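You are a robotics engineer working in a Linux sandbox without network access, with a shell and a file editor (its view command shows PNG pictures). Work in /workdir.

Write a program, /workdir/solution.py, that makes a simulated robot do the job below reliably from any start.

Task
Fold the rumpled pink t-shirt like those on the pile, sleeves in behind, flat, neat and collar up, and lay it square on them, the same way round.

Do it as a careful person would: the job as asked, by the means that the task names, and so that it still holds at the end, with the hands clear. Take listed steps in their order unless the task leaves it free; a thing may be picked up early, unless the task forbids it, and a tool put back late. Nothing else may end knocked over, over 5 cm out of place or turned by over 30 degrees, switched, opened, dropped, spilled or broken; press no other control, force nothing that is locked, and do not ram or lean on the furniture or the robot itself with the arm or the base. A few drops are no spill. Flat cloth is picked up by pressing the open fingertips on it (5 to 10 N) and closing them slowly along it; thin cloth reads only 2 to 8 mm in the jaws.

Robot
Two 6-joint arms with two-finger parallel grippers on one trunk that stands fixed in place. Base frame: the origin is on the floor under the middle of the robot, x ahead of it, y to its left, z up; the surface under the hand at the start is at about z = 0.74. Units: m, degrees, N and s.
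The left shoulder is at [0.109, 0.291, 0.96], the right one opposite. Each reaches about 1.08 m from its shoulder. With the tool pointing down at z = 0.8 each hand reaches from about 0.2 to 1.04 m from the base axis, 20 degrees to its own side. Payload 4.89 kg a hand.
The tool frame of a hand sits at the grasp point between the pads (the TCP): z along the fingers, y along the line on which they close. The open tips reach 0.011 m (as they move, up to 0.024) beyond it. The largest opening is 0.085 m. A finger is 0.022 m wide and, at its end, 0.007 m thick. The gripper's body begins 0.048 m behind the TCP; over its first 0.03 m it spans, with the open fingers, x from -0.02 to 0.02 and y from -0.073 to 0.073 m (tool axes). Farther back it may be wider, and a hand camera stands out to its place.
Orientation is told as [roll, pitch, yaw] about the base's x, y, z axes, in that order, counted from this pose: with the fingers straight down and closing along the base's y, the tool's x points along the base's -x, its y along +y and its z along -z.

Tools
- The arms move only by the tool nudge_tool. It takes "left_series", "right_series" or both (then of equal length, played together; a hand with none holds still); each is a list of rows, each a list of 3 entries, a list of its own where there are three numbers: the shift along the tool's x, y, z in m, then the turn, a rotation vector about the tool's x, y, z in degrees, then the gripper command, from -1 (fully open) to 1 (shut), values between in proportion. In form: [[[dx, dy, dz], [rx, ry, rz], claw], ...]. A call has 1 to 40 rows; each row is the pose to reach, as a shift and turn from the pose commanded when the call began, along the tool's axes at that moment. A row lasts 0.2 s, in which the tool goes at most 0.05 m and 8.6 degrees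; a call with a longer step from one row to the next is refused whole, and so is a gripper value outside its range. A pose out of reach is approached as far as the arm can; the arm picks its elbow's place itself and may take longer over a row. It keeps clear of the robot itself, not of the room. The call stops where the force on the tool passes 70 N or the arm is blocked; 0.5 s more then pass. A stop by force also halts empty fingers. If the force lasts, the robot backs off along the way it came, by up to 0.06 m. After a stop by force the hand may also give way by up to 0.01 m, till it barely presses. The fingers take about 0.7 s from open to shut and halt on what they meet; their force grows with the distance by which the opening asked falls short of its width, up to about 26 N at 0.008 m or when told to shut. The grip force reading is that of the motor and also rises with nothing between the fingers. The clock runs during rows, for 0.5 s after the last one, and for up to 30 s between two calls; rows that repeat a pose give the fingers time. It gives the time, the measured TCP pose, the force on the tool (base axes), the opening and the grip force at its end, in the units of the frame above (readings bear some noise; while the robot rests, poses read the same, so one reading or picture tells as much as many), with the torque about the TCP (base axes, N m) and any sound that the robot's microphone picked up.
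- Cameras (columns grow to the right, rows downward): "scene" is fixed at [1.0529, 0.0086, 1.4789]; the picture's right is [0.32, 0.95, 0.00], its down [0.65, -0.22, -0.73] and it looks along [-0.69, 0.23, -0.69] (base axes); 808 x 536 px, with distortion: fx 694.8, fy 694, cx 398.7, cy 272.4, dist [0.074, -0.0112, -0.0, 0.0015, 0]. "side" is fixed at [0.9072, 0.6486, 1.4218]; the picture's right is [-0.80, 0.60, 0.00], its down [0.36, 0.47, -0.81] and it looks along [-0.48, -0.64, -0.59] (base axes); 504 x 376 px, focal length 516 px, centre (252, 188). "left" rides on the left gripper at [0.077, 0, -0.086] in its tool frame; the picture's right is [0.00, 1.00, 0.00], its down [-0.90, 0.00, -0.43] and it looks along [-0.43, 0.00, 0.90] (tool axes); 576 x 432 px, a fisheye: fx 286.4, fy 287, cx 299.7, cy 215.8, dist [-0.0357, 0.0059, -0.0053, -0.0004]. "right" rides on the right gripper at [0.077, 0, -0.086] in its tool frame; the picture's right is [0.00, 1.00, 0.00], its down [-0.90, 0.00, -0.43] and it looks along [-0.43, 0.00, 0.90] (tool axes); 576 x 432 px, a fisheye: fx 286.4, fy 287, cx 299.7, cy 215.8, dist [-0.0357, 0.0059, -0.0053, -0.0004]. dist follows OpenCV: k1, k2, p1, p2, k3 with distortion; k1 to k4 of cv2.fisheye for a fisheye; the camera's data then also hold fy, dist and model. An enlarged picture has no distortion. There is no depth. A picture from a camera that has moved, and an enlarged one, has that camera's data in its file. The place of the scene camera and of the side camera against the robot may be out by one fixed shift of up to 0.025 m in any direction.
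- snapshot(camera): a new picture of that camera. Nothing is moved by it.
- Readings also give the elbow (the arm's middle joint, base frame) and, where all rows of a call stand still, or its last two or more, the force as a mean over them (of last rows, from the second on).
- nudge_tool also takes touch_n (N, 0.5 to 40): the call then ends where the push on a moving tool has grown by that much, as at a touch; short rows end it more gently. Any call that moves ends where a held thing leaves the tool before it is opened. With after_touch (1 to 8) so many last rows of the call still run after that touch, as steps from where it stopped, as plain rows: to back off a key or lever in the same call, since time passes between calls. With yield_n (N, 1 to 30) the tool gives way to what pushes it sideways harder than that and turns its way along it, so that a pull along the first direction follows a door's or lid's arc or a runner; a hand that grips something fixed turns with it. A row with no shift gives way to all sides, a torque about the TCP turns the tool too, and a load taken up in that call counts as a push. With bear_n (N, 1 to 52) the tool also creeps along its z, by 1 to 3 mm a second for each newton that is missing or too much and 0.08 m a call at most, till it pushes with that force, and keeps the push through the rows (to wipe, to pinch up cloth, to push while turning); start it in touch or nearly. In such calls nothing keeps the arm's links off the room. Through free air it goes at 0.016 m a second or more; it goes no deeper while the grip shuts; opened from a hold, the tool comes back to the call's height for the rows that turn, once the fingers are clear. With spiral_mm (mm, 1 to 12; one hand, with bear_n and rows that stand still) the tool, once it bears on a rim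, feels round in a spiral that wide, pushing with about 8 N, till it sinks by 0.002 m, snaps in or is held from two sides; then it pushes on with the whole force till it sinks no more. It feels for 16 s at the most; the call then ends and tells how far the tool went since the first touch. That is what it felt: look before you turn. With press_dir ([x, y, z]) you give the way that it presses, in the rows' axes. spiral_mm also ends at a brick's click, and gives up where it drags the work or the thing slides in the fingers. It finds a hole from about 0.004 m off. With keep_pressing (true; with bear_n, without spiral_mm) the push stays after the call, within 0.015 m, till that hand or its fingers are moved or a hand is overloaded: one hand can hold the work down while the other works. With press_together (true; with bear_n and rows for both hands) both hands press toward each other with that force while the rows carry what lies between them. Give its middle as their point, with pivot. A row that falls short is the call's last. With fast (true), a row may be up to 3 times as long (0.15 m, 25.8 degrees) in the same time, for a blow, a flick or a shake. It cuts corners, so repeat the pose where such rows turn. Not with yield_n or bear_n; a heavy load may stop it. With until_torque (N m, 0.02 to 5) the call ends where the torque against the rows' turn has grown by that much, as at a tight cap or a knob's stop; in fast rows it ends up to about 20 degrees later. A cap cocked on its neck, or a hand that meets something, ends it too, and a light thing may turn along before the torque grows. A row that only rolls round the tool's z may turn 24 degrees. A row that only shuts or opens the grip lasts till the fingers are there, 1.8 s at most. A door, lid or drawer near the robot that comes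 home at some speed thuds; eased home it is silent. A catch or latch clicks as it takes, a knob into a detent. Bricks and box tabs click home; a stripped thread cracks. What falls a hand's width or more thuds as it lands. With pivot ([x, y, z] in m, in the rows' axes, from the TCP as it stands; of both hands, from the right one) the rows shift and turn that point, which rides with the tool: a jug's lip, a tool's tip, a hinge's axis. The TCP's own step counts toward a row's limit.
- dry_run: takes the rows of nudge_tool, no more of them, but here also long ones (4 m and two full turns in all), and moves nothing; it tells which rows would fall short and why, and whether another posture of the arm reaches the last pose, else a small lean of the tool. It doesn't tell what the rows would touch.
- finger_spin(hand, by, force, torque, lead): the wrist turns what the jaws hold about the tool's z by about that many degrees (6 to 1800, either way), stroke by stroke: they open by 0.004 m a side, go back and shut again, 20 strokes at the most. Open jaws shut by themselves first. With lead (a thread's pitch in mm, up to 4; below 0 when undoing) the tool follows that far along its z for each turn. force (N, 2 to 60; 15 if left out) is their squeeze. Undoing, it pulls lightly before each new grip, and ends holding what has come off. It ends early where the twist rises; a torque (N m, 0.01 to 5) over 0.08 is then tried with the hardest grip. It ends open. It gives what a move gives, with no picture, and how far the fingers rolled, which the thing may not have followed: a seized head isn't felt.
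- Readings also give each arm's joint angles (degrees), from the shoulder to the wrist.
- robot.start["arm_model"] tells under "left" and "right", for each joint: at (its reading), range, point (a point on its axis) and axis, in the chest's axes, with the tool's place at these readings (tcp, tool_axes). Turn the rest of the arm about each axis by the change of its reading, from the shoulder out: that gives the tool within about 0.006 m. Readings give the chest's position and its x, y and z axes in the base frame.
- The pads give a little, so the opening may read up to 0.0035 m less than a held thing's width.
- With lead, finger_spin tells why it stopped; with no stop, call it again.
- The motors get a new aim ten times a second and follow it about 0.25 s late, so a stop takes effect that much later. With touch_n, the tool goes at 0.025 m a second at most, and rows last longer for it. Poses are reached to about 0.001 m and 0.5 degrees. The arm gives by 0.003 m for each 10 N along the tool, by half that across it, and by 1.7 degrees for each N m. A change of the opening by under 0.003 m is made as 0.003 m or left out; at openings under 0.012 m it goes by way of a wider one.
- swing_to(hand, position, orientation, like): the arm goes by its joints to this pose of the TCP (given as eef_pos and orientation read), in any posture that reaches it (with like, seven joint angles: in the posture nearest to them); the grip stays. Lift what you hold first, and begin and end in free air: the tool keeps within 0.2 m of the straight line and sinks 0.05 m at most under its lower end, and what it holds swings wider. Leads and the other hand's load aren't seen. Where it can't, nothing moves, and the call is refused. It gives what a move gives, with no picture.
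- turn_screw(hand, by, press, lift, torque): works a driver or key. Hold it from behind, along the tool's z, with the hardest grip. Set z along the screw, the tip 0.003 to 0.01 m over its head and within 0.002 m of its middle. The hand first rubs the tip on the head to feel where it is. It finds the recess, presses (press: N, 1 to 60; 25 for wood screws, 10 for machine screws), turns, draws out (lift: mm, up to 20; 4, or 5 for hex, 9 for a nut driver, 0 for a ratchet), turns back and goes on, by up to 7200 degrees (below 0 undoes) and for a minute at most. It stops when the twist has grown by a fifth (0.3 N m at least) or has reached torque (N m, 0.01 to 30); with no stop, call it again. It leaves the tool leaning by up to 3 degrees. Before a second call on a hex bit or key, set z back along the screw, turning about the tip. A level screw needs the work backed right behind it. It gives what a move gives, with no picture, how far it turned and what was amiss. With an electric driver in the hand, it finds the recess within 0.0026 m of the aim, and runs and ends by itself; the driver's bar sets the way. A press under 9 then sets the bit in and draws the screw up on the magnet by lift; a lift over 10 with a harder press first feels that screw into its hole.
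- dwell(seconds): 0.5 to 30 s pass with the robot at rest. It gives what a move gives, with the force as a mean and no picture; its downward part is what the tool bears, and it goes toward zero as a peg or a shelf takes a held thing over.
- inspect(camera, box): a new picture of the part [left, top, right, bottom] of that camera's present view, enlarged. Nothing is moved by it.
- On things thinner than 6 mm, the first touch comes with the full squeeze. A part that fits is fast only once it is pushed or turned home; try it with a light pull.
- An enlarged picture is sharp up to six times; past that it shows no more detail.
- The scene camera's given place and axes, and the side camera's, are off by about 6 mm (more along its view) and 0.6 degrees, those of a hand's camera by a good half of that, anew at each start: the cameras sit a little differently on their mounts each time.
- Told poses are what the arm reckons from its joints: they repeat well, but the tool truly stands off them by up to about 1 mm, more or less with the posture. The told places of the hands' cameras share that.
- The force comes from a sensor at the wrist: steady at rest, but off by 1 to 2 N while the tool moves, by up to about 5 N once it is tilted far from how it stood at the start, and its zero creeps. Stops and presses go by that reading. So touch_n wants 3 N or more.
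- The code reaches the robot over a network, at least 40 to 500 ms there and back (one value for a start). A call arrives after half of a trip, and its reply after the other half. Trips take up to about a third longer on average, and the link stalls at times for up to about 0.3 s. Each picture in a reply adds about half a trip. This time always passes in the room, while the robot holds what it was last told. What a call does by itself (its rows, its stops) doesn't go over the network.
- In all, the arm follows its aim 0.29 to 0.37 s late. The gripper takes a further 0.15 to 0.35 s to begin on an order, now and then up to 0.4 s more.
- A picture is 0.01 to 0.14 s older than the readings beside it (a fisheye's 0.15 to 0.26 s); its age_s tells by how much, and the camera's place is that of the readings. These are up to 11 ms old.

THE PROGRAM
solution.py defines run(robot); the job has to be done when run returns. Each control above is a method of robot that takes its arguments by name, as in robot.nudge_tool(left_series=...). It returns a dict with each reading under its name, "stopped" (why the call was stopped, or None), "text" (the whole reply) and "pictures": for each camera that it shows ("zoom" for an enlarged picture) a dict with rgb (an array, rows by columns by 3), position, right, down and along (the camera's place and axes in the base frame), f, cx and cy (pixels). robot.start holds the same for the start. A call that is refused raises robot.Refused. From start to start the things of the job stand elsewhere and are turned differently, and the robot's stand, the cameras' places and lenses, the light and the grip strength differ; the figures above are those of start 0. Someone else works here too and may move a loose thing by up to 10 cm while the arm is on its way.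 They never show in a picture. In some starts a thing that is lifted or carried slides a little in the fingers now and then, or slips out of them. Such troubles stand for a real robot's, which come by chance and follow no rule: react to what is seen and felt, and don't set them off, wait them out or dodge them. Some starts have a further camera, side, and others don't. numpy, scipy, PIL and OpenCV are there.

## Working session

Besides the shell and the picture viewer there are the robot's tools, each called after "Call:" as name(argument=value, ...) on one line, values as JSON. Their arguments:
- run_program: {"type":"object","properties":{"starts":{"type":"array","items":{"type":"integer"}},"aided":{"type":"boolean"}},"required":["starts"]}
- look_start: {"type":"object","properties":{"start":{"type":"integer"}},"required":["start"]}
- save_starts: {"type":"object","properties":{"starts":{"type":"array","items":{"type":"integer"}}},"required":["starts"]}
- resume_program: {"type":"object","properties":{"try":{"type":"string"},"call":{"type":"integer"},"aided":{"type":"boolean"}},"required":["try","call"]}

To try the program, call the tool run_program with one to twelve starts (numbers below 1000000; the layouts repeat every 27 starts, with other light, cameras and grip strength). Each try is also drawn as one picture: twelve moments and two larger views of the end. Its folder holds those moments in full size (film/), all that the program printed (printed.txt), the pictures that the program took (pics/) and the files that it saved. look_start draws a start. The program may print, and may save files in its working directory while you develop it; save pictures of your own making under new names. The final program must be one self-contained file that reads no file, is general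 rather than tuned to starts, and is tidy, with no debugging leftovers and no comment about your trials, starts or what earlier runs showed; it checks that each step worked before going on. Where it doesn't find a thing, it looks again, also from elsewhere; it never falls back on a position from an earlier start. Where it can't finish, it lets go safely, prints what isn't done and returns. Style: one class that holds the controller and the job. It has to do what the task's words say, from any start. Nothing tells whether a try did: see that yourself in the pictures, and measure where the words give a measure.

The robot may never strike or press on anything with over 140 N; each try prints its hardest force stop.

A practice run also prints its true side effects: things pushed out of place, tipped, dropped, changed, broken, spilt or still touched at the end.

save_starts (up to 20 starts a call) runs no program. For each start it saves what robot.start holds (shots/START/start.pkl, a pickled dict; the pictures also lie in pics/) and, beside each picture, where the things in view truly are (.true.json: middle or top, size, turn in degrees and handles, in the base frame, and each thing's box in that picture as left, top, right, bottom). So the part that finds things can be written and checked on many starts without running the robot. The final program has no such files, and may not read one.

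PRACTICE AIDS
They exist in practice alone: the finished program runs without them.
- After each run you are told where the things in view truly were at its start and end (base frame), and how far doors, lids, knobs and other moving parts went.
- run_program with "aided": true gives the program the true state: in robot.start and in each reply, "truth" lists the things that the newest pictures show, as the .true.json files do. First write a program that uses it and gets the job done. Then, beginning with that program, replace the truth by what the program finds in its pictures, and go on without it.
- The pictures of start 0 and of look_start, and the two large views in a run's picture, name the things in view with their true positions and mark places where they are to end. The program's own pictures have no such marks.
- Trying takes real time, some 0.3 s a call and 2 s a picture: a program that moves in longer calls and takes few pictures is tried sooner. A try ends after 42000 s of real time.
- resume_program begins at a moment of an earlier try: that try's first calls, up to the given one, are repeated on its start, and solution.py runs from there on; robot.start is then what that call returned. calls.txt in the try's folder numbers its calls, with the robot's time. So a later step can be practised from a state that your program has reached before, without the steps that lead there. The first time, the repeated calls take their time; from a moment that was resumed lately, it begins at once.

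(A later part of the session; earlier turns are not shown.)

```bash
cd /workdir && ls && cat mk.sh && wc -l dev/m/*.py && cat dev/m/a.py
```

```text
dev
mk.sh
pics
runs
shots
solution.py
start0
#!/bin/bash
# mk.sh [final]
cd /workdir/dev/m
if [ "$1" = final ]; then cat a.py b.py c.py | grep -v '#dev$' > /workdir/solution.py; else cat a.py b.py c.py dbg.py "$@" > /workdir/solution.py; fi
  404 dev/m/a.py
  409 dev/m/b.py
  439 dev/m/c.py
  103 dev/m/dbg.py
   11 dev/m/x_survey.py
 1366 total
"""Spreads a rumpled t-shirt, folds it and lays it on the pile of folded ones.

The shirt is strung out from hand to hand until it is held by two corners, then lifted by its shoulders and
by its hem until it lies flat, face down, with its collar toward the robot. Both sides are folded in, the hem
is folded up to the collar, and the packet is turned over onto the pile with both hands.

Work is done in the table's frame: u runs away from the robot, v to the left, both from the near right corner.
Points and directions on the table are complex numbers u + iv. The pose of a hand is a row of seven numbers:
u and v of the middle of its fingertips, their height over the table, yaw, pitch, roll and the opening.
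"""
from contextlib import suppress
from itertools import product
from types import SimpleNamespace

import cv2
import numpy as np
from scipy import linalg, ndimage
from scipy.spatial.transform import Rotation

LEFT, RIGHT = BOTH = (0, 1)
NAMES = ("left", "right")
SIDE = (1, -1)
DOWN = np.diag([-1.0, 1.0, -1.0])
CAMERA = np.array([0.077, 0.0, -0.086])
OPEN = 0.085
REACH = 1.105
TIME_LIMIT = 900.0
TROUBLES = (RuntimeError, ValueError, IndexError)

# How far each number of a pose may give way to keep the arms in reach and clear of things.
FREE = np.array([0.05, 0.05, 0.05, 40, 25, 25])
AIMED = np.array([0.02, 0.02, 0.01, 5, 3, 5])
HELD = np.array([0.002, 0.002, 0.001, 25, 20, 20])
CARRIED = np.array([0.002, 0.002, 0.001, 10, 8, 30])
PINCH = np.array([0.0003, 0.0003, 0.0001, 18, 20, 5])
CLOSING = np.array([0.0001, 0.0001, 0.00005, 0.1, 5, 0.1])
FIXED = np.array([0.0001, 0.0001, 0.00005, 0.1, 0.1, 0.1])

# Half of the shirt's pattern: across from its middle (real), up from its hem (imaginary).
HEM, ARMPIT, CUFF, TIP = 0.152 + 0j, 0.152 + 0.252j, 0.196 + 0.236j, 0.243 + 0.314j
SHOULDER, COLLAR, NECK = 0.145 + 0.380j, 0.054 + 0.428j, 0.415j
MIDDLE, PRINT = 0.22j, 0.25j
FOLDED_WIDTH, FOLDED_LENGTH = 0.186, 0.226
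# The side creases taper toward the hem, which lies underneath and must not peep out.
HEM_CREASE, TOP_CREASE = 0.077 + 0j, 0.089 + 0.35j


def along(angle):
    return np.exp(1j * np.radians(angle))


def bearing(z):
    return np.degrees(np.angle(z))


def unit(z):
    return z / max(abs(z), 1e-9)


def dot(a, b):
    return np.real(a * np.conj(b))


def wrap(angle, period=360.0):
    return (angle + period / 2) % period - period / 2


def plane(p):
    return p[..., 0] + 1j * p[..., 1]


def raised(z, height):
    return np.stack(np.broadcast_arrays(np.real(z), np.imag(z), height), -1)


def mirrored(z, side):
    return side * np.real(z) + 1j * np.imag(z)


def extreme(points, direction):
    return points[np.argmax(dot(points, direction))]


def resample(ring, count):
    ring = np.r_[ring, ring[:1]]
    run = np.r_[0, np.cumsum(abs(np.diff(ring)))]
    return np.interp(np.linspace(0, run[-1], count, endpoint=False), run, ring)


# ---- The arms

def tip_length(opening):
    """How far the fingertips stand out beyond the TCP."""
    return 0.011 + 0.057 * (np.sqrt(1 - (opening / 0.114 - 0.1045) ** 2) - 0.766)


def tool_pose(q):
    """TCP position and tool axes of poses."""
    angles = q[..., [3, 5, 4]].reshape(-1, 3) * [1, 1, -1]
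    axes = (Rotation.from_euler("ZXY", angles, degrees=True).as_matrix() @ DOWN).reshape(q.shape[:-1] + (3, 3))
    p = q[..., :3] - tip_length(q[..., 6:]) * axes[..., 2]
    p[..., 2] += 0.011 * abs(axes[..., 2, 0]) + (q[..., 6] / 2 + 0.007) * abs(axes[..., 2, 1])
    return p, axes


def arm_model(side, shoulder, q):
    """Balls that fill the arm at these poses (fingers first), their radii, and the room left in its joints."""
    def chain(a, b, count):
        return a[..., None, :] + np.linspace(0, 1, count)[:, None] * (b - a)[..., None, :]

    p, axes = tool_pose(q)
    x, y, z = np.moveaxis(axes, -1, 0)
    wrist = p - 0.242 * z
    out = plane(wrist - shoulder)
    heading = np.angle(out) + side * np.arcsin(0.134 / np.maximum(abs(out), 0.135))
    ahead, across = raised(np.exp(1j * heading), 0.0), raised(1j * np.exp(1j * heading), 0.0)
    link = np.cross(z, across)
    bend = np.linalg.norm(link, axis=-1)
    link /= bend[..., None] + 1e-9
    outer = wrist - 0.1 * link
    inner = outer + 0.134 * side * across
    span = np.linalg.norm(inner - shoulder, axis=-1, keepdims=True)
    line = (inner - shoulder) / span
    part = (span ** 2 + 0.425 ** 2 - 0.392 ** 2) / (2 * span)
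    elbow = shoulder + part * line + np.sqrt(np.maximum(0.425 ** 2 - part ** 2, 1e-4)) * np.cross(line, across)
    twist = np.degrees(heading) - q[..., 3]
    twist += wrap(np.degrees(np.arctan2((y * link).sum(-1), -(x * link).sum(-1))) - twist)
    half, inward = q[..., 6:] / 2, -side * across
    tips, knuckles = p + (tip_length(2 * half) - 0.012) * z, p - 0.058 * z
    parts = [(tips - half * y, tips + half * y, 2, 0.012),
             (p - 0.015 * z - (half + 0.012) * y, p - 0.015 * z + (half + 0.012) * y, 2, 0.016),
             (knuckles - (0.04 + half / 4) * y, knuckles + (0.04 + half / 4) * y, 2, 0.022),
             (p + 0.079 * x - 0.098 * z, p + 0.045 * x - 0.115 * z, 2, 0.024),
             (p - 0.036 * x - 0.072 * z, p - 0.036 * x - 0.1 * z, 2, 0.021),
             (p - 0.09 * z, wrist - 0.04 * z, 6, 0.042),
             (wrist - 0.05 * link, outer - 0.04 * link, 3, 0.042),
             (outer - 0.045 * inward, inner - 0.03 * inward, 4, 0.042),
             (0.87 * inner + 0.13 * elbow, 0.13 * inner + 0.87 * elbow, 7, 0.043),
             (elbow - 0.02 * inward, elbow + 0.16 * inward, 3, 0.062),
             (shoulder + 0.138 * inward, 0.15 * shoulder + 0.85 * elbow + 0.138 * inward, 6, 0.056)]
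    balls = np.concatenate([chain(a, b, count) for a, b, count, _ in parts], -2)
    radii = np.concatenate([np.full(count, radius) for _, _, count, radius in parts])
    joints = [0.812 - span[..., 0], span[..., 0] - 0.16, ((inner - shoulder) * ahead).sum(-1) - 0.04,
              0.002 * (170 - abs(twist)), 0.1 * (bend - 0.35)]
    return balls, radii, joints


def least(gaps):
    """A smooth minimum over the last axis."""
    low = gaps.min(-1)
    return low - 0.002 * np.log(np.exp(np.maximum((low[..., None] - gaps) / 0.002, -20)).sum(-1))


def gap_between(a, a_radii, b, b_radii):
    squares = (a * a).sum(-1)[..., None] + (b * b).sum(-1)[..., None, :] - 2 * a @ np.swapaxes(b, -1, -2)
    return least((np.sqrt(np.maximum(squares, 1e-9)) - b_radii).min(-1) - a_radii)


def gap_to_box(balls, radii, low, high, height):
    beyond = np.maximum(raised(low, -1.0) - balls, balls - raised(high, height))
    return least(np.linalg.norm(np.maximum(beyond, 0), axis=-1) + np.minimum(beyond.max(-1), 0) - radii)


# ---- Pictures

def make_grid(low, high, cell):
    u, v = np.mgrid[low.real:high.real:cell, low.imag:high.imag:cell]
    return SimpleNamespace(low=low, cell=cell, at=u + 1j * v)


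def fill(grid, polygon):
    z = (polygon - grid.low) * 16 / grid.cell
    mask = np.zeros(grid.at.shape, "u1")
    return cv2.fillPoly(mask, [np.round(np.c_[z.imag, z.real]).astype("i4")], 1, shift=4) > 0


def lookup(grid, field, z):
    i = np.clip(((z.real - grid.low.real) / grid.cell + 0.5).astype("i4"), 0, field.shape[0] - 1)
    j = np.clip(((z.imag - grid.low.imag) / grid.cell + 0.5).astype("i4"), 0, field.shape[1] - 1)
    return field[i, j]


def outline(grid, mask):
    ring = max(cv2.findContours(mask.astype("u1"), cv2.RETR_EXTERNAL, cv2.CHAIN_APPROX_NONE)[0], key=len)
    return grid.at[ring[:, 0, 1], ring[:, 0, 0]]


def hull(points):
    return plane(cv2.convexHull(np.c_[points.real, points.imag].astype("f4"))[:, 0].astype(float))


def outside(grid, mask):
    return (ndimage.distance_transform_edt(~mask) * grid.cell).astype("f4")


def morph(mask, operation, radius):
    disc = cv2.getStructuringElement(cv2.MORPH_ELLIPSE, (2 * radius + 1, 2 * radius + 1))
    return cv2.morphologyEx(mask.astype("u1"), operation, disc) > 0


def opened(mask, radius):
    return morph(mask, cv2.MORPH_OPEN, radius)


def grown(mask, radius):
    return morph(mask, cv2.MORPH_DILATE, radius)


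def shrunk(mask, radius):
    return morph(mask, cv2.MORPH_ERODE, radius)


def solid(mask, radius):
    return ndimage.binary_fill_holes(opened(morph(mask, cv2.MORPH_CLOSE, radius), radius))


def blobs(mask, smallest):
    """The connected parts of a mask, largest first."""
    labels, _ = ndimage.label(mask)
    sizes = np.bincount(labels.ravel())[1:]
    return [labels == i + 1 for i in np.argsort(-sizes) if sizes[i] >= smallest]


def best_shift(fixed, moved, most):
    """The shift, in cells, that lays one picture best on another."""
    score = cv2.matchTemplate(np.pad(fixed.astype("f4"), most), moved.astype("f4"), cv2.TM_CCORR)
    shifts = plane(np.moveaxis(np.indices(score.shape), 0, -1) - most)
    return shifts.flat[np.argmax(score - 2 * abs(shifts))]


def top_view(pic, points, height):
    """What the fisheye picture shows at these points of a level plane; black where it shows nothing."""
    ray = raised(points, height) - pic["position"]
    off = ray @ pic["right"] + 1j * (ray @ pic["down"])
    angle = np.arctan2(abs(off), ray @ pic["along"])
    off *= angle * np.polyval([*pic["dist"][::-1], 1.0], angle ** 2) / np.maximum(abs(off), 1e-9)
    cols = np.where(angle < 1.0, pic["cx"] + pic["f"] * off.real, -9.0)
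    rows = pic["cy"] + pic["fy"] * off.imag
    return cv2.remap(pic["rgb"], cols.astype("f4"), rows.astype("f4"), cv2.INTER_LINEAR)


def colours(pic, points, height):
    """Masks of the table's blue, the shirts' pink and their print's white."""
    r, g, b = np.moveaxis(cv2.GaussianBlur(top_view(pic, points, height).astype("f4"), (0, 0), 0.7), -1, 0)
    blue = (b - r > 0.05 * b + 2) & (g > r) & (b > 60) & (r > 0.35 * b)
    vivid = (r - g > 0.22 * r) | ((r > 200) & (r - g > 12) & (b > g - 8))
    pink = vivid & (r > 70) & (g > 0.3 * r) & (b > 0.86 * g) & (r > b)
    white = (np.minimum(np.minimum(r, g), b) > 185) & (b > g - 22) & ~blue & ~pink
    return np.array([blue, pink, white])


def read_pile(pic, guess, top):
    """The pile's outline, middle, the way its collars point, and the points of its print and its creases; or None."""
    grid = make_grid(guess - 0.28 - 0.28j, guess + 0.28 + 0.28j, 0.002)
    parts = blobs(opened(solid(colours(pic, grid.at, top - 0.014)[1], 2), 4), 6000)
    if not parts:
        return None
    mask = min(parts, key=lambda part: abs(grid.at[part].mean() - guess))
    ring = hull(grid.at[mask])
    (u, v), (a, b), angle = cv2.minAreaRect(np.c_[ring.real, ring.imag].astype("f4"))
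    middle, axis = complex(u, v), along(wrap(angle + 90 * (b > a), 180))
    _, pink, white = colours(pic, grid.at, top)
    marks = grid.at[opened(white & fill(grid, ring), 2)]
    if len(marks) > 200 and dot(marks.mean() - middle, axis) > 0.02:
        axis = -axis
    plain = ~grown(opened(~pink, 1), 3)
    shade = cv2.GaussianBlur(top_view(pic, grid.at, top)[..., 1].astype("f4"), (0, 0), 1)
    shade[~plain] = np.median(shade[plain & mask])
    dark = shade < 0.8 * cv2.morphologyEx(shade, cv2.MORPH_CLOSE, np.ones((9, 9)))
    return SimpleNamespace(ring=ring, middle=middle, axis=axis, print=marks,
                           creases=grid.at[dark & shrunk(plain, 1) & shrunk(mask, 8)])


def rim_at(view, point):
    """The point of the shirt's outline nearest to a point, and the outward direction there."""
    edge = view.ring[np.argmin(abs(view.ring - point))]
    return edge, unit(edge - view.cloth[abs(view.cloth - edge) < 0.025].mean())


def corner_at(view, point, outward):
    """The corner of the shirt's outline near a point."""
    edge, _ = rim_at(view, point)
    return rim_at(view, extreme(view.ring[abs(view.ring - edge) < 0.035], outward))


# ---- The shirt's pattern
# A lay tells how the pattern lies on the table: u, v, turn, then a normal's angle and an offset for each fold.

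def whole(*half):
    return np.r_[half, mirrored(np.array(half), -1)[::-1]]


def make_pattern():
    grid = make_grid(-0.6 - 0.4j, 0.6 + 0.8j, 0.003)
    off_cloth = outside(grid, fill(grid, whole(HEM, ARMPIT, CUFF, TIP, SHOULDER, COLLAR, NECK)))
    from_armhole = abs(mirrored(grid.at, np.sign(grid.at.real)) - (ARMPIT + SHOULDER) / 2)
    body = resample(whole(HEM, ARMPIT, SHOULDER, COLLAR, NECK), 70)
    sleeves = whole(*resample(np.array([ARMPIT, CUFF, TIP, SHOULDER]), 14)[1:-4])
    weights = np.r_[np.ones(len(body)), np.full(len(sleeves), 0.35)]
    return SimpleNamespace(grid=grid, off_cloth=off_cloth, rim=np.r_[body, sleeves],
                           weights=(weights / weights.sum()).astype("f4"),
                           off_reach=np.minimum(off_cloth, 0.008 + np.maximum(from_armhole - 0.125, 0)).astype("f4"))


PATTERN = make_pattern()


def creases(lays):
    return [(np.exp(1j * lays[:, k:k + 1]).astype("c8"), lays[:, k + 1:k + 2].astype("f4"))
            for k in range(3, lays.shape[1], 2)]


def laid(lays, points):
    """Where points of the pattern lie on the table."""
    z = (np.asarray(points) - MIDDLE).astype("c8")[None]
    for normal, offset in creases(lays):
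        z = z - 2 * normal * np.maximum(dot(z, normal) - offset, 0)
    return z * np.exp(1j * lays[:, 2:3]).astype("c8") + plane(lays).astype("c8")[:, None]


def layers(lays, points):
    """The points of the pattern at points of the table, layer by layer, each with how far it is beyond a fold."""
    z = (points.astype("c8") - plane(lays).astype("c8")[:, None]) * np.exp(-1j * lays[:, 2:3]).astype("c8")
    found = [(z, np.float32(0))]
    for normal, offset in creases(lays)[::-1]:
        unfolded = []
        for z, beyond in found:
            over = dot(z, normal) - offset
            unfolded += [(z, np.maximum(beyond, over)), (z - 2 * normal * over, np.maximum(beyond, over))]
        found = unfolded
    return [(z + np.complex64(MIDDLE), beyond) for z, beyond in found]


def fit_pattern(view, folds):
    """The misfit and the lay with so many folds that explains the shirt's outline best."""
    def misfit(lays):
        over = np.minimum(lookup(view.grid, off_shirt, laid(lays, PATTERN.rim)), 0.05)
        bare = [np.maximum(lookup(PATTERN.grid, PATTERN.off_reach, z), beyond) for z, beyond in layers(lays, rim)]
        return np.sqrt(over ** 2 @ PATTERN.weights + 2 * (np.minimum(np.min(bare, 0), 0.05) ** 2).mean(1))

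    off_shirt, rim = outside(view.grid, view.mask), resample(view.ring, 90)
    rng = np.random.default_rng(folds)
    lays = rng.random(((600, 6000, 14000)[folds], 3 + 2 * folds)) * ([0, 0, 2 * np.pi] + [2 * np.pi, 0.2] * folds)
    z = laid(lays, PATTERN.rim)
    for axis, part in enumerate((np.real, np.imag)):
        lays[:, axis] = (part(rim).max() + part(rim).min() - part(z).max(1) - part(z).min(1)) / 2
    cost = misfit(lays)
    scale = np.array([0.01, 0.01, 0.07] + [0.1, 0.012] * folds)
    for count, rounds, tries, step in ((288, 8, 10, 1.3), (48, 10, 24, 0.7), (12, 14, 40, 0.3)):
        best = np.argsort(cost)[:count]
        lays, cost = lays[best], cost[best]
        for _ in range(rounds):
            nudge = rng.normal(size=(count, tries, len(scale))) * rng.uniform(0.1, 1, (count, tries, 1))
            near = np.concatenate([lays[:, None], lays[:, None] + step * scale * nudge], 1)
            costs = misfit(near.reshape(-1, len(scale))).reshape(count, -1)
            lays, cost = near[np.arange(count), costs.argmin(1)], costs.min(1)
    return cost.min(), lays[[cost.argmin()]]


def find_handle(view, lay, side, start, end, ideal):
    """The best place to take one half of the shirt along an edge of its pattern."""
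    inward = unit(1j * (end - start))
    inward *= np.sign(dot(inward, MIDDLE - start))
    found = []
    for point in np.linspace(start, end, 16):
        spot, inner, nearer = laid(lay, mirrored(point + np.array([0, 0.01 * inward, 0.01 * inward - 0.02]), side))[0]
        edge, out = corner_at(view, spot, rim_at(view, spot)[1]) if point == HEM else rim_at(view, spot)
        foreign = 0.0
        for z, beyond in layers(lay, edge - 0.012 * out + 0.015 * np.array([0, 1, -1, 1j, -1j])):
            there = (lookup(PATTERN.grid, PATTERN.off_cloth, z) < 0.004) & (beyond < 0.004)
            foreign = max(foreign, np.max(abs(z - mirrored(point, side)) * there))
        off = abs(edge - spot) - (0.025 if point == HEM else 0.012)
        cost = abs(point.real - ideal) + 3 * max(0, off) + 3 * max(0, foreign - 0.06)
        cost += min((edge - 0.01 * out).real, (edge - 0.01 * out).imag) < 0
        found.append(SimpleNamespace(cost=cost, point=mirrored(point, side), edge=edge, out=out,
                                     inward=unit(nearer - inner)))
    return min(found, key=lambda handle: handle.cost)


def flat_frame(view, lay):
    """Origin and across direction of the pattern of a shirt that lies open, and its worst flaw (1 is tolerable)."""
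    across = np.exp(1j * lay[0, 2])
    origin = plane(lay)[0] - MIDDLE * across
    ring = (view.ring - origin) / across
    top = ring[(ring.imag > 0.34) & (abs(ring.real) < 0.12)]
    if len(top) < 20:
        return origin, across, np.inf
    profile = np.array([NECK, NECK + 0.03, COLLAR, SHOULDER, TIP])
    shifts = np.arange(-0.03, 0.03, 0.001)
    rise = top.imag - np.interp(abs(top.real - shifts[:, None]), profile.real, profile.imag)
    best = np.argmin(rise.std(1))
    neck = NECK + shifts[best] + 1j * rise[best].mean()
    hem = (extreme(ring, 1 - 1j) + extreme(ring, -1 - 1j)) / 2
    origin, across = origin + neck * across, across * unit(neck - hem) / 1j
    origin -= NECK * across
    flaws = [rise[best].std() / 0.007, abs(abs(neck - hem) - NECK.imag + 0.004) / 0.022]
    for side in SIDE:
        half = mirrored((view.ring - origin) / across, side)
        seam = half[(half.real > 0.06) & (abs(half.imag - 0.13) < 0.07)]
        sleeve = half[abs(half.imag - 0.29) < 0.07]
        flaws += [abs(seam.real - HEM.real).max(initial=0) / 0.017, abs(extreme(half, 1 - 1j) - HEM) / 0.028,
                  abs(half - SHOULDER).min() / 0.015, (0.21 - sleeve.real.max(initial=0)) / 0.03]
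    note("   flaws", np.round(flaws, 2).tolist())  #dev
    return origin, across, max(flaws)
```

```bash
cd /workdir && cat dev/m/b.py
```

```text
class ShirtFolder:
    """Controls the robot and does the job. A step that fails raises RuntimeError."""

    def __init__(self, robot):
        self.robot, self.state = robot, robot.start
        self.origin, self.axes = np.array([0.0, 0.0, 0.74]), np.eye(3)
        self.level = np.zeros(2)
        self.opening = [OPEN, OPEN]
        self.grid = make_grid(-0.08 - 0.08j, 0.78 + 0.86j, 0.002)
        self.neighbours, self.pile, self.pile_top = [], None, 0.042
        self.near = self.mid = self.centre = self.span = 0.0
        self.bare, self.skew, self.been_over_pile = None, 0j, False

    # ---- Readings

    def local(self, point):
        return (np.asarray(point, float) - self.origin) @ self.axes

    @property
    def forward(self):
        return plane(self.axes[0])

    def shoulder(self, hand):
        return self.local(np.add(self.state["chest position"], [0.06, 0.42 * SIDE[hand], 0.0]))

    def heading(self, hand, point):
        """The yaw at which the hand's last joint is in the middle of its range."""
        out = point - plane(self.shoulder(hand))
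        return bearing(out) + SIDE[hand] * np.degrees(np.arcsin(0.134 / max(abs(out), 0.135)))

    def pose(self, hand):
        turn = Rotation.from_euler("xyz", self.state[NAMES[hand] + "_orientation"], degrees=True).as_matrix()
        yaw, roll, pitch = Rotation.from_matrix(self.axes.T @ turn).as_euler("ZXY", degrees=True)
        joints = self.state[NAMES[hand] + "_joint angles"]
        wound = bearing(self.forward) + SIDE[hand] * (joints[6] - joints[0])
        q = np.array([0, 0, 0, wound + wrap(yaw - wound), -pitch, roll, self.opening[hand]])
        q[:3] = self.local(self.state[NAMES[hand] + "_eef_pos"]) - tool_pose(q)[0] - [0, 0, self.level[hand]]
        return q

    def place(self, hand):
        return plane(self.pose(hand))

    def holds(self, hand):
        return self.opening[hand] == 0 and self.state[NAMES[hand] + "_grip_width"] > 0.0008

    def picture(self, hand):
        pic = self.robot.snapshot(camera=NAMES[hand])["pictures"][NAMES[hand]]
        return dict(pic, position=self.local(pic["position"]),
                    **{axis: np.asarray(pic[axis]) @ self.axes for axis in ("right", "down", "along")})

    # ---- Moving

    def room(self, poses):
        """Everything that has to stay positive for these poses of both hands, in metres."""
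        gaps, arms = [], []
        for hand in BOTH:
            balls, radii, joints = arm_model(SIDE[hand], self.shoulder(hand), poses[..., hand, :])
            body, lower = balls[..., 4:23, :], balls[..., :23, :]
            gaps += joints + [
                least(body[..., 2] - radii[4:23]) - 0.008,
                least(dot(plane(lower) - plane(self.shoulder(hand)), self.forward) - radii[:23]) - 0.07,
                gap_between(balls[..., :16, :], radii[:16], balls[..., -6:, :], radii[-6:]) - 0.035,
                gap_between(balls[..., :8, :], radii[:8], balls[..., 19:30, :], radii[19:30]) - 0.005]
            gaps += [gap_to_box(lower, radii[:23], *box) for box in self.neighbours]
            if self.pile is not None:
                corners = extreme(self.pile, -1).real + 1j * self.span, self.pile.real.max() + 1j * self.pile.imag.max()
                gaps.append(np.minimum(gap_to_box(body, radii[4:23], *corners, self.pile_top + 0.005),
                                       gap_to_box(balls[..., :4, :], radii[:4], *corners, 0.015) + 0.006))
            arms += [balls, radii]
        return np.stack(gaps + [gap_between(*arms) - 0.006], -1)

    def relax(self, wish, give, tie=0.0):
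        """The poses nearest to the wished ones that leave room, and what each costs; tie smooths a path."""
        def poses(shifts):
            q = np.repeat(wish[:, None], shifts.shape[1], 1)
            q[..., :6] += shifts.reshape(count, -1, 2, 6) * give[:, None]
            return q

        def strain(shifts):
            q = poses(shifts)
            return 6 * np.logaddexp(0, -np.concatenate([self.room(q), q[..., 2] - lowest], -1) / 0.003)

        count = len(wish)
        lowest = np.minimum(wish[:, None, :, 2], 0.08) - 0.015
        steps = np.eye(count) - np.eye(count, k=-1)
        chain = np.eye(count) + tie * steps.T @ steps
        curved = (500 * np.radians(give) ** 2 * [0, 0, 0, 0.3, 1, 1]).reshape(count, 12)
        shift = np.zeros((count, 12))
        cost = (strain(shift[:, None])[:, 0] ** 2).sum(-1)
        for _ in range(40 if cost.max() > 0.02 else 0):
            probes = strain(shift[:, None] + 0.005 * np.eye(13, 12, -1))
            slopes = (probes[:, 1:] - probes[:, :1]) / 0.005
            stiffness = np.kron(chain, np.eye(12)) + linalg.block_diag(*(slopes @ np.swapaxes(slopes, 1, 2)))
            stiffness += np.diag((curved * probes[:, 0].max(-1, keepdims=True)).ravel())
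            pull = chain @ shift + (slopes @ probes[:, 0, :, None])[..., 0]
            step = np.linalg.solve(stiffness, -pull.ravel()).reshape(count, 1, 12)
            trials = shift[:, None] + np.array([0, 0.1, 0.4, 1, 2.5])[:, None] * step
            costs = (strain(trials) ** 2).sum(-1) + (trials * np.tensordot(chain, trials, 1)).sum(-1)
            best = np.arange(count), costs.sum(0).argmin() if tie else costs.argmin(1)
            before, shift, cost = cost, trials[best], costs[best]
            if (abs(before - cost) < 0.01 + 0.003 * abs(cost)).all():
                break
        return poses(shift[:, None])[:, 0], cost

    @staticmethod
    def waypoint(last, at=None, height=None, yaw=None, lean=None, opening=None, pose=None, **_):
        """The pose that follows `last`; lean is the way the fingers point, as long as their angle from upright."""
        q = np.array(last if pose is None else pose, float)
        tilt = complex(q[4], q[5]) * along(q[3]) if lean is None else lean
        if at is not None:
            q[:2] = at.real, at.imag
        for k, value in ((2, height), (3, yaw), (6, opening)):
            q[k] = q[k] if value is None else value
        tilt *= along(-q[3])
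        q[4:6] = tilt.real, tilt.imag
        return q

    def resting_give(self, hand):
        return FREE if self.opening[hand] > 0 and self.pose(hand)[2] > 0.06 else FIXED

    def plan(self, ways, speed):
        """Poses of both hands, row by row, that lead through the waypoints."""
        path = [np.array([self.pose(hand) for hand in BOTH])]
        gives = [np.array([ways[hand][0].get("give", HELD) if hand in ways else self.resting_give(hand)
                           for hand in BOTH])]
        turn_rate = 20.0 if speed > 0.24 else 8.0
        for k in range(max(map(len, ways.values()))):
            start, goal, give, rows = path[-1], path[-1].copy(), gives[-1].copy(), 1
            for hand, way in ways.items():
                if k < len(way):
                    goal[hand] = self.waypoint(start[hand], **way[k])
                    give[hand] = way[k].get("give", give[hand])
                    change = goal[hand] - start[hand]
                    rows = max(rows, way[k].get("rows", 1), np.linalg.norm(change[:3]) / (0.2 * speed),
                               np.linalg.norm(change[3:6]) / turn_rate)
            rows = int(np.ceil(rows - 1e-6))
            path += list(np.linspace(start, goal, rows + 1)[1:])
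            gives += list(np.geomspace(gives[-1], give, rows + 1)[1:])
        eased, _ = self.relax(np.array(path[1:]), np.array(gives[1:]), tie=4.0)
        self.debug_plan(np.array(path[1:]), eased)  #dev
        if self.room(eased).min() < min(-0.008, self.room(path[0]).min() - 0.002):
            raise RuntimeError("the arms find no clear way")
        rows = [path[0]]
        for goal in eased:
            (p, axes), (p_next, axes_next) = tool_pose(rows[-1]), tool_pose(goal)
            turn = np.degrees(Rotation.from_matrix(np.swapaxes(axes, 1, 2) @ axes_next).magnitude().max())
            shift = np.linalg.norm(p_next - p, axis=1).max()
            parts = max(1, shift / (0.14 if speed > 0.24 else 0.047), turn / (24.0 if speed > 0.24 else 8.2))
            rows += list(np.linspace(rows[-1], goal, int(np.ceil(parts)) + 1)[1:])
        return np.array(rows[1:])

    def move(self, ways, speed=0.3, keep=(), touch=None):
        """Takes hands through their waypoints, checking that those in `keep` go on holding the shirt.

        With touch, the move ends at that force, and the result tells whether it did.
        """
        rows, setbacks = self.plan(ways, speed), 0
        options = {"touch_n": touch} if touch else {"fast": True} if speed > 0.24 else {}
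        while len(rows):
            part, series = rows[:40], {}
            for hand in BOTH:
                (p, axes), (goals, turns) = tool_pose(self.pose(hand)), tool_pose(part[:, hand])
                shifts, turns = (goals - p) @ axes, Rotation.from_matrix(axes.T @ turns).as_rotvec(degrees=True)
                claws = np.clip(1 - 2 * part[:, hand, 6] / OPEN, -1, 1)
                if hand in ways or abs(shifts).max() > 0.002 or abs(turns).max() > 1:
                    entries = zip(shifts.tolist(), turns.tolist(), claws.tolist())
                    series[NAMES[hand] + "_series"] = list(map(list, entries))
            try:
                self.state = self.robot.nudge_tool(**series, **options)
            except self.robot.Refused as refusal:
                raise RuntimeError(f"a move was refused: {refusal}") from refusal
            now = np.array([self.pose(hand) for hand in BOTH])
            now[:, 6] = [self.state[name + "_grip_width"] for name in NAMES]
            off = np.linalg.norm((part - now)[..., :6] * [1, 1, 1, 0.002, 0.002, 0.002], axis=-1).max(1)
            through = touch or off[-1] < 0.02 and not self.state["stopped"]
            done = len(part) if through else np.argmin(off + 0.2 * abs(part - now)[..., 6].max(1))
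            now[:, 6] = self.opening = part[min(done, len(part) - 1), :, 6].tolist()
            self.debug_move(part)  #dev
            if not all(map(self.holds, keep)):
                raise RuntimeError("the shirt slipped out of a hand")
            if touch:
                return bool(self.state["stopped"])
            setbacks += done < len(part)
            if setbacks > 1 or off.min() > 0.06:
                raise RuntimeError("an arm did not get through: " + (self.state["stopped"] or "it fell short"))
            rows = rows[done if through else min(done + 1, len(rows) - 1):]
            if len(rows):
                rows = np.concatenate([np.linspace(now, rows[0], 3, endpoint=False)[1:], rows])
        return False

    def rise(self, hand, height=0.09):
        return dict(height=max(height, self.pose(hand)[2]), give=np.maximum(HELD, FREE * [0.1, 0.1, 0, 0, 0, 0]))

    def touch_down(self, hand, point, floor):
        """The height at which the fingertips meet what is at this point."""
        grip = SimpleNamespace(at=point, out=1j * along(self.heading(hand, point)), play=60)
        stance, _ = self.stance({hand: grip}, 0.05, floor - 0.025)
        self.move({hand: [dict(pose=stance[hand], height=floor + 0.16, give=FREE),
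                          dict(height=floor + 0.03, give=PINCH)]}, 0.4)
        touched = self.move({hand: [dict(height=floor - 0.025, give=FIXED)]}, 0.02, touch=5)
        height = self.pose(hand)[2] + 0.0003 * self.state[NAMES[hand] + "_force"][2]
        self.move({hand: [dict(height=floor + 0.06, give=PINCH), dict(height=floor + 0.2, give=FREE)]}, 0.4)
        if not touched:
            raise RuntimeError("nothing was felt under the fingertips")
        return height

    # ---- Pinching and letting go

    def stance(self, grips, opening, floor=0.0):
        """Poses of both hands for pinches, and what they cost.

        A grip has `at` (between the fingertips) and `out` (the line of closing). It may have `lean`, a liked
        `yaw`, a `twist` to be made later, and `play`, the angle by which the line of closing may give way.
        """
        choices, give = [], []
        for hand in BOTH:
            if hand not in grips:
                choices.append([(self.pose(hand), 0.0)])
                give.append(self.resting_give(hand))
                continue
            grip = SimpleNamespace(**{"lean": 0j, "twist": 0.0, "play": PINCH[3], **vars(grips[hand])})
            home = self.heading(hand, grip.at)
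            liked = getattr(grip, "yaw", home - 40 * SIDE[hand])
            yaws = home + wrap(bearing(grip.out) - 90 - home, 180) + np.array([-180, 0, 180])
            choices.append([(self.waypoint(np.zeros(7), grip.at, floor, yaw, grip.lean, opening),
                             ((yaw - liked) / 90) ** 2 + (max(0, abs(yaw + grip.twist - home) - 140) / 30) ** 2)
                            for yaw in yaws if abs(yaw - home) < 190])
            give.append(np.r_[PINCH[:3], grip.play, PINCH[4:]])
        pairs = list(product(*choices))
        poses, cost = self.relax(np.array([[a[0], b[0]] for a, b in pairs]), np.array([give] * len(pairs)))
        cost = cost + [a[1] + b[1] for a, b in pairs] + 100 * (self.room(poses).min(-1) < -0.004)
        return poses[cost.argmin()], cost.min()

    def pinch(self, grips, opening=0.045, floor=0.0, hover=0.03, steady=False, keep=()):
        """Presses the open fingertips on the cloth and closes them; steady keeps the inner finger in its place."""
        stance, cost = self.stance(grips, opening, floor)
        note("   stance", np.round(stance, 3).tolist(), round(cost, 1))  #dev
        if cost > 100:
            raise RuntimeError("the place to pinch is out of reach")
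        self.move({hand: [self.rise(hand), dict(pose=stance[hand], height=floor + hover + 0.08, give=FREE / 3),
                          dict(pose=stance[hand], height=floor + hover, give=FIXED)] for hand in grips}, 0.55, keep)
        for deeper in (0.0, 0.002):
            ways = {}
            for hand in (hand for hand in grips if not self.holds(hand)):
                line = 1j * along(stance[hand, 3])
                line *= np.sign(dot(line, grips[hand].out))
                start, low = plane(stance[hand]) - 2 * deeper * line, floor - deeper
                ways[hand] = [dict(height=floor + 0.03, give=FIXED), dict(opening=opening)] if deeper else []
                ways[hand] += [dict(at=start, height=low + up, give=CLOSING) for up in (0.01, 0.002, 0)]
                # A slight sideways jog keeps each row to its nominal time while the fingers close.
                for share, jog in zip((1, 0.7, 0.35, 0, 0, 0), (0.0012j, 0) * 3):
                    point = start + (jog - steady * (1 - share) * opening / 2) * line
                    ways[hand].append(dict(at=point, opening=share * opening))
            self.move(ways, 0.3, keep)
            if all(map(self.holds, grips)):
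                return
        raise RuntimeError("the fingers closed on nothing")

    def release(self, sweeps, opening=0.03, keep=()):
        """Opens the hands, strokes the pinched edge flat along `sweeps` and lifts them."""
        ways = {}
        for hand, sweep in sweeps.items():
            point, height = self.place(hand), self.pose(hand)[2]
            ways[hand] = [dict(opening=opening, give=FIXED), dict(at=point + 0.1 * sweep, give=HELD),
                          dict(at=point + sweep, height=height + 0.004, rows=2),
                          dict(at=point + 1.1 * sweep, height=height + 0.07, give=HELD * [5, 5, 1, 1, 1, 1])]
        self.move(ways, 0.35, keep)

    # ---- Looking

    def viewpoint(self, hand, target, height, aside, turn=0):
        """The pose nearest to straight above the target, within reach, from which the hand's camera sees it."""
        yaw = bearing(self.forward) / 2 - 8 * SIDE[hand] + turn
        for back in np.arange(0.04, 0.6, 0.02):
            q = np.array([0, 0, 0, yaw, np.degrees(np.arctan2(back, height)) - 10, 0, OPEN])
            p, axes = tool_pose(q)
            q[:3] = raised(target + (1j * aside * SIDE[hand] - back) * along(yaw), height) - axes @ CAMERA - p
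            if arm_model(SIDE[hand], self.shoulder(hand), q)[2][0] > 0.02:
                break
        return q

    def survey(self):
        """Finds the table, the pile and the heap, from more than one place if need be."""
        for ahead, aside, height in ((0.42, 0.04, 0.52), (0.55, 0.1, 0.58), (0.4, -0.1, 0.58), (0.45, 0.25, 0.58)):
            self.move({hand: [self.rise(hand, 0.33), dict(at=ahead + 1j * (aside + 0.28 * SIDE[hand]), height=height,
                                                          yaw=0, lean=3, opening=OPEN, give=AIMED)]
                       for hand in BOTH}, 0.4)
            if self.read_table([self.picture(hand) for hand in BOTH]):
                return
        raise RuntimeError("the shirt and the pile were not found")

    def read_table(self, pics):
        """Sets the table's frame and the pile's outline from two pictures; tells whether both were seen."""
        grid = make_grid(0.1 - 0.9j, 1.25 + 0.95j, 0.004)
        tops = blobs(opened(np.any([colours(pic, grid.at, 0.0)[0] for pic in pics], 0), 2), 8000)
        if not tops:
            return False
        table = tops[0]
        within = fill(grid, hull(grid.at[table]))
        blue, pink, white = np.any([colours(pic, grid.at, 0.03) for pic in pics], 0)
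        pink &= within & ~blue
        fabric = opened(solid(pink | (white & within & ~blue & grown(opened(pink, 2), 8)), 1), 3)
        for radius in range(8, 20):
            cores = blobs(opened(fabric, radius), 600)[:2]
            if len(cores) == 2:
                break
        else:
            return False
        gaps = [ndimage.distance_transform_edt(~core) for core in cores]
        things = [grid.at[fabric & (gaps[i] < np.minimum(gaps[1 - i], 0.45 * radius))] for i in (0, 1)]
        # The pile is the larger and the squarer of the two.
        bulk = [(len(z) * grid.cell ** 2) ** 2 / np.prod(cv2.minAreaRect(np.c_[z.real, z.imag].astype("f4"))[1])
                for z in things]
        note("bulk", np.round(bulk, 3))  #dev
        if max(bulk) < 0.8 * FOLDED_WIDTH * FOLDED_LENGTH:
            return False
        heap, pile = (things[i] for i in np.argsort(bulk))
        rim = grid.at[grown(table, 1) & ~table & ~shrunk(within, 3)]
        angle = max(np.arange(0, 90, 0.5), key=lambda a: sum(
            (np.bincount(np.round((dot(rim, along(a + q)) + 2) / grid.cell).astype(int)) ** 2).sum() for q in (0, 90)))
        to_pile = bearing(pile.mean() - heap.mean())
        turn = along(to_pile - 90 + wrap(angle - to_pile, 90))
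        top, heap = grid.at[table] / turn, heap.mean() / turn
        corner = complex(np.percentile(top.real[abs(top.imag - heap.imag) < 0.2], 0.1),
                         np.percentile(top.imag[abs(top.real - heap.real) < 0.2], 0.1))
        self.origin = self.origin + raised(corner * turn, 0.0)
        self.axes = Rotation.from_euler("z", np.angle(turn)).as_matrix()
        self.bare = grid.at[shrunk(table & ~pink, 16)] / turn - corner
        self.set_pile(hull(pile / turn - corner))
        note("table", np.round(self.origin, 3), round(bearing(turn), 1), "heap", np.round(heap - corner, 3), "pile", np.round(self.pile.mean(), 3), "span %.3f near %.3f mid %.3f" % (self.span, self.near, self.mid))  #dev
        return True

    def set_pile(self, ring):
        """Notes where the pile is and chooses the place to work beside it."""
        self.pile, self.span = ring, ring.imag.min()
        # Other things stand behind the pile and to the left of it.
        self.neighbours = [(complex(ring.real.max() + 0.025, self.span + 0.02), 2 + 2j, 0.13),
                           (1j * (ring.imag.max() + 0.012), 2 + 2j, 0.28)]
        robot = plane(self.local([0, 0, 0]))
        widest = max(self.span - 0.26, self.span / 2)
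        self.mid = np.clip((robot + 0.85 * self.forward).imag, min(0.26, widest), widest)
        self.near = max(0.012, (0.40 - dot(1j * self.mid - robot, self.forward)) / self.forward.real)
        self.centre = complex(self.near + 0.2, self.mid)

    def feel_table(self):
        for hand in BOTH:
            spots = self.bare[(self.bare.imag < self.span - 0.05) & (self.bare.real > self.near)]
            spots = spots[abs(spots - plane(self.shoulder(hand))) < 0.92]
            if len(spots):
                spot = spots[np.argmin(abs(spots - self.centre - 0.15j * SIDE[hand]))]
                self.level[hand] += self.touch_down(hand, spot, 0.0)
                self.move({hand: [dict(pose=self.viewpoint(hand, self.centre, 0.55, 0.2), give=FREE)]}, 0.6)
        note("level", self.level)  #dev

    def follow_pile(self, pic):
        """Keeps up with the pile, should somebody have moved it."""
        grid = make_grid(self.pile.mean() - 0.3 - 0.3j, self.pile.mean() + 0.3 + 0.3j, 0.005)
        blue, pink, white = colours(pic, grid.at, 0.03)
        pile = fill(grid, self.pile)
        shift = grid.cell * best_shift(1.0 * (pink | white) - blue, 1.3 * pile - 0.3 * grown(pile, 4), 24)
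        if abs(shift) > 0.02 and blue[pile].mean() > 0.04:
            note("   PILE MOVED", shift)  #dev
            self.set_pile(self.pile + shift)

    def see(self, pics, height=0.004):
        """The loose shirt as the pictures of one hand or both show it, or None."""
        grid = self.grid
        hidden = fill(grid, self.pile)
        for pic in pics.values():
            eye, rise = plane(pic["position"]), pic["position"][2]
            hidden |= fill(grid, eye + (self.pile - eye) * (rise - height) / (rise - 0.05)) & (grid.at.imag > self.span)
        shown = ~grown(hidden, 5)
        if len(pics) == 2:
            seen = [colours(pics[hand], grid.at, height) for hand in BOTH]
            around = grown((seen[LEFT][1] | seen[RIGHT][1]) & shown, 12) & shown
            self.skew = grid.cell * best_shift(*[(1.0 * pink - blue) * around for blue, pink, _ in seen], 8) / 2
        blue, pink, white = np.any([colours(pics[hand], grid.at + SIDE[hand] * self.skew, height) for hand in pics], 0)
        white &= (grid.at.real > 0.012) & (grid.at.imag > 0.012) & ~pink
        fabric = solid((pink | white) & ~blue, 2)
        parts = blobs(opened(fabric & shown, 3), 600)[:4]
        if not parts:
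            self.debug_view(pics, None)  #dev
            return None
        mask = grown(max(parts, key=lambda part: (part & pink).sum()), 3) & fabric
        view = SimpleNamespace(grid=grid, mask=mask, cloth=grid.at[mask], ring=outline(grid, mask),
                               area=mask.sum() * grid.cell ** 2, print=grid.at[opened(white & shrunk(mask, 3), 2)])
        self.debug_view(pics, view)  #dev
        return view

    def search(self):
        """Looks for the shirt on the table with both hands, from other places too; gives the view or None."""
        for offset in (0, 0.15j, 0.15, -0.1 - 0.1j):
            self.move({hand: [dict(self.rise(hand), opening=OPEN),
                              dict(pose=self.viewpoint(hand, self.centre + offset, 0.55, 0.2), give=AIMED)]
                       for hand in BOTH}, 0.6)
            pics = {hand: self.picture(hand) for hand in BOTH}
            self.follow_pile(pics[LEFT])
            view = self.see(pics)
            if view:
                return view
        return None

    def look(self):
        view = self.search()
        if view is None:
            raise RuntimeError("the shirt is not in sight")
        return view
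```

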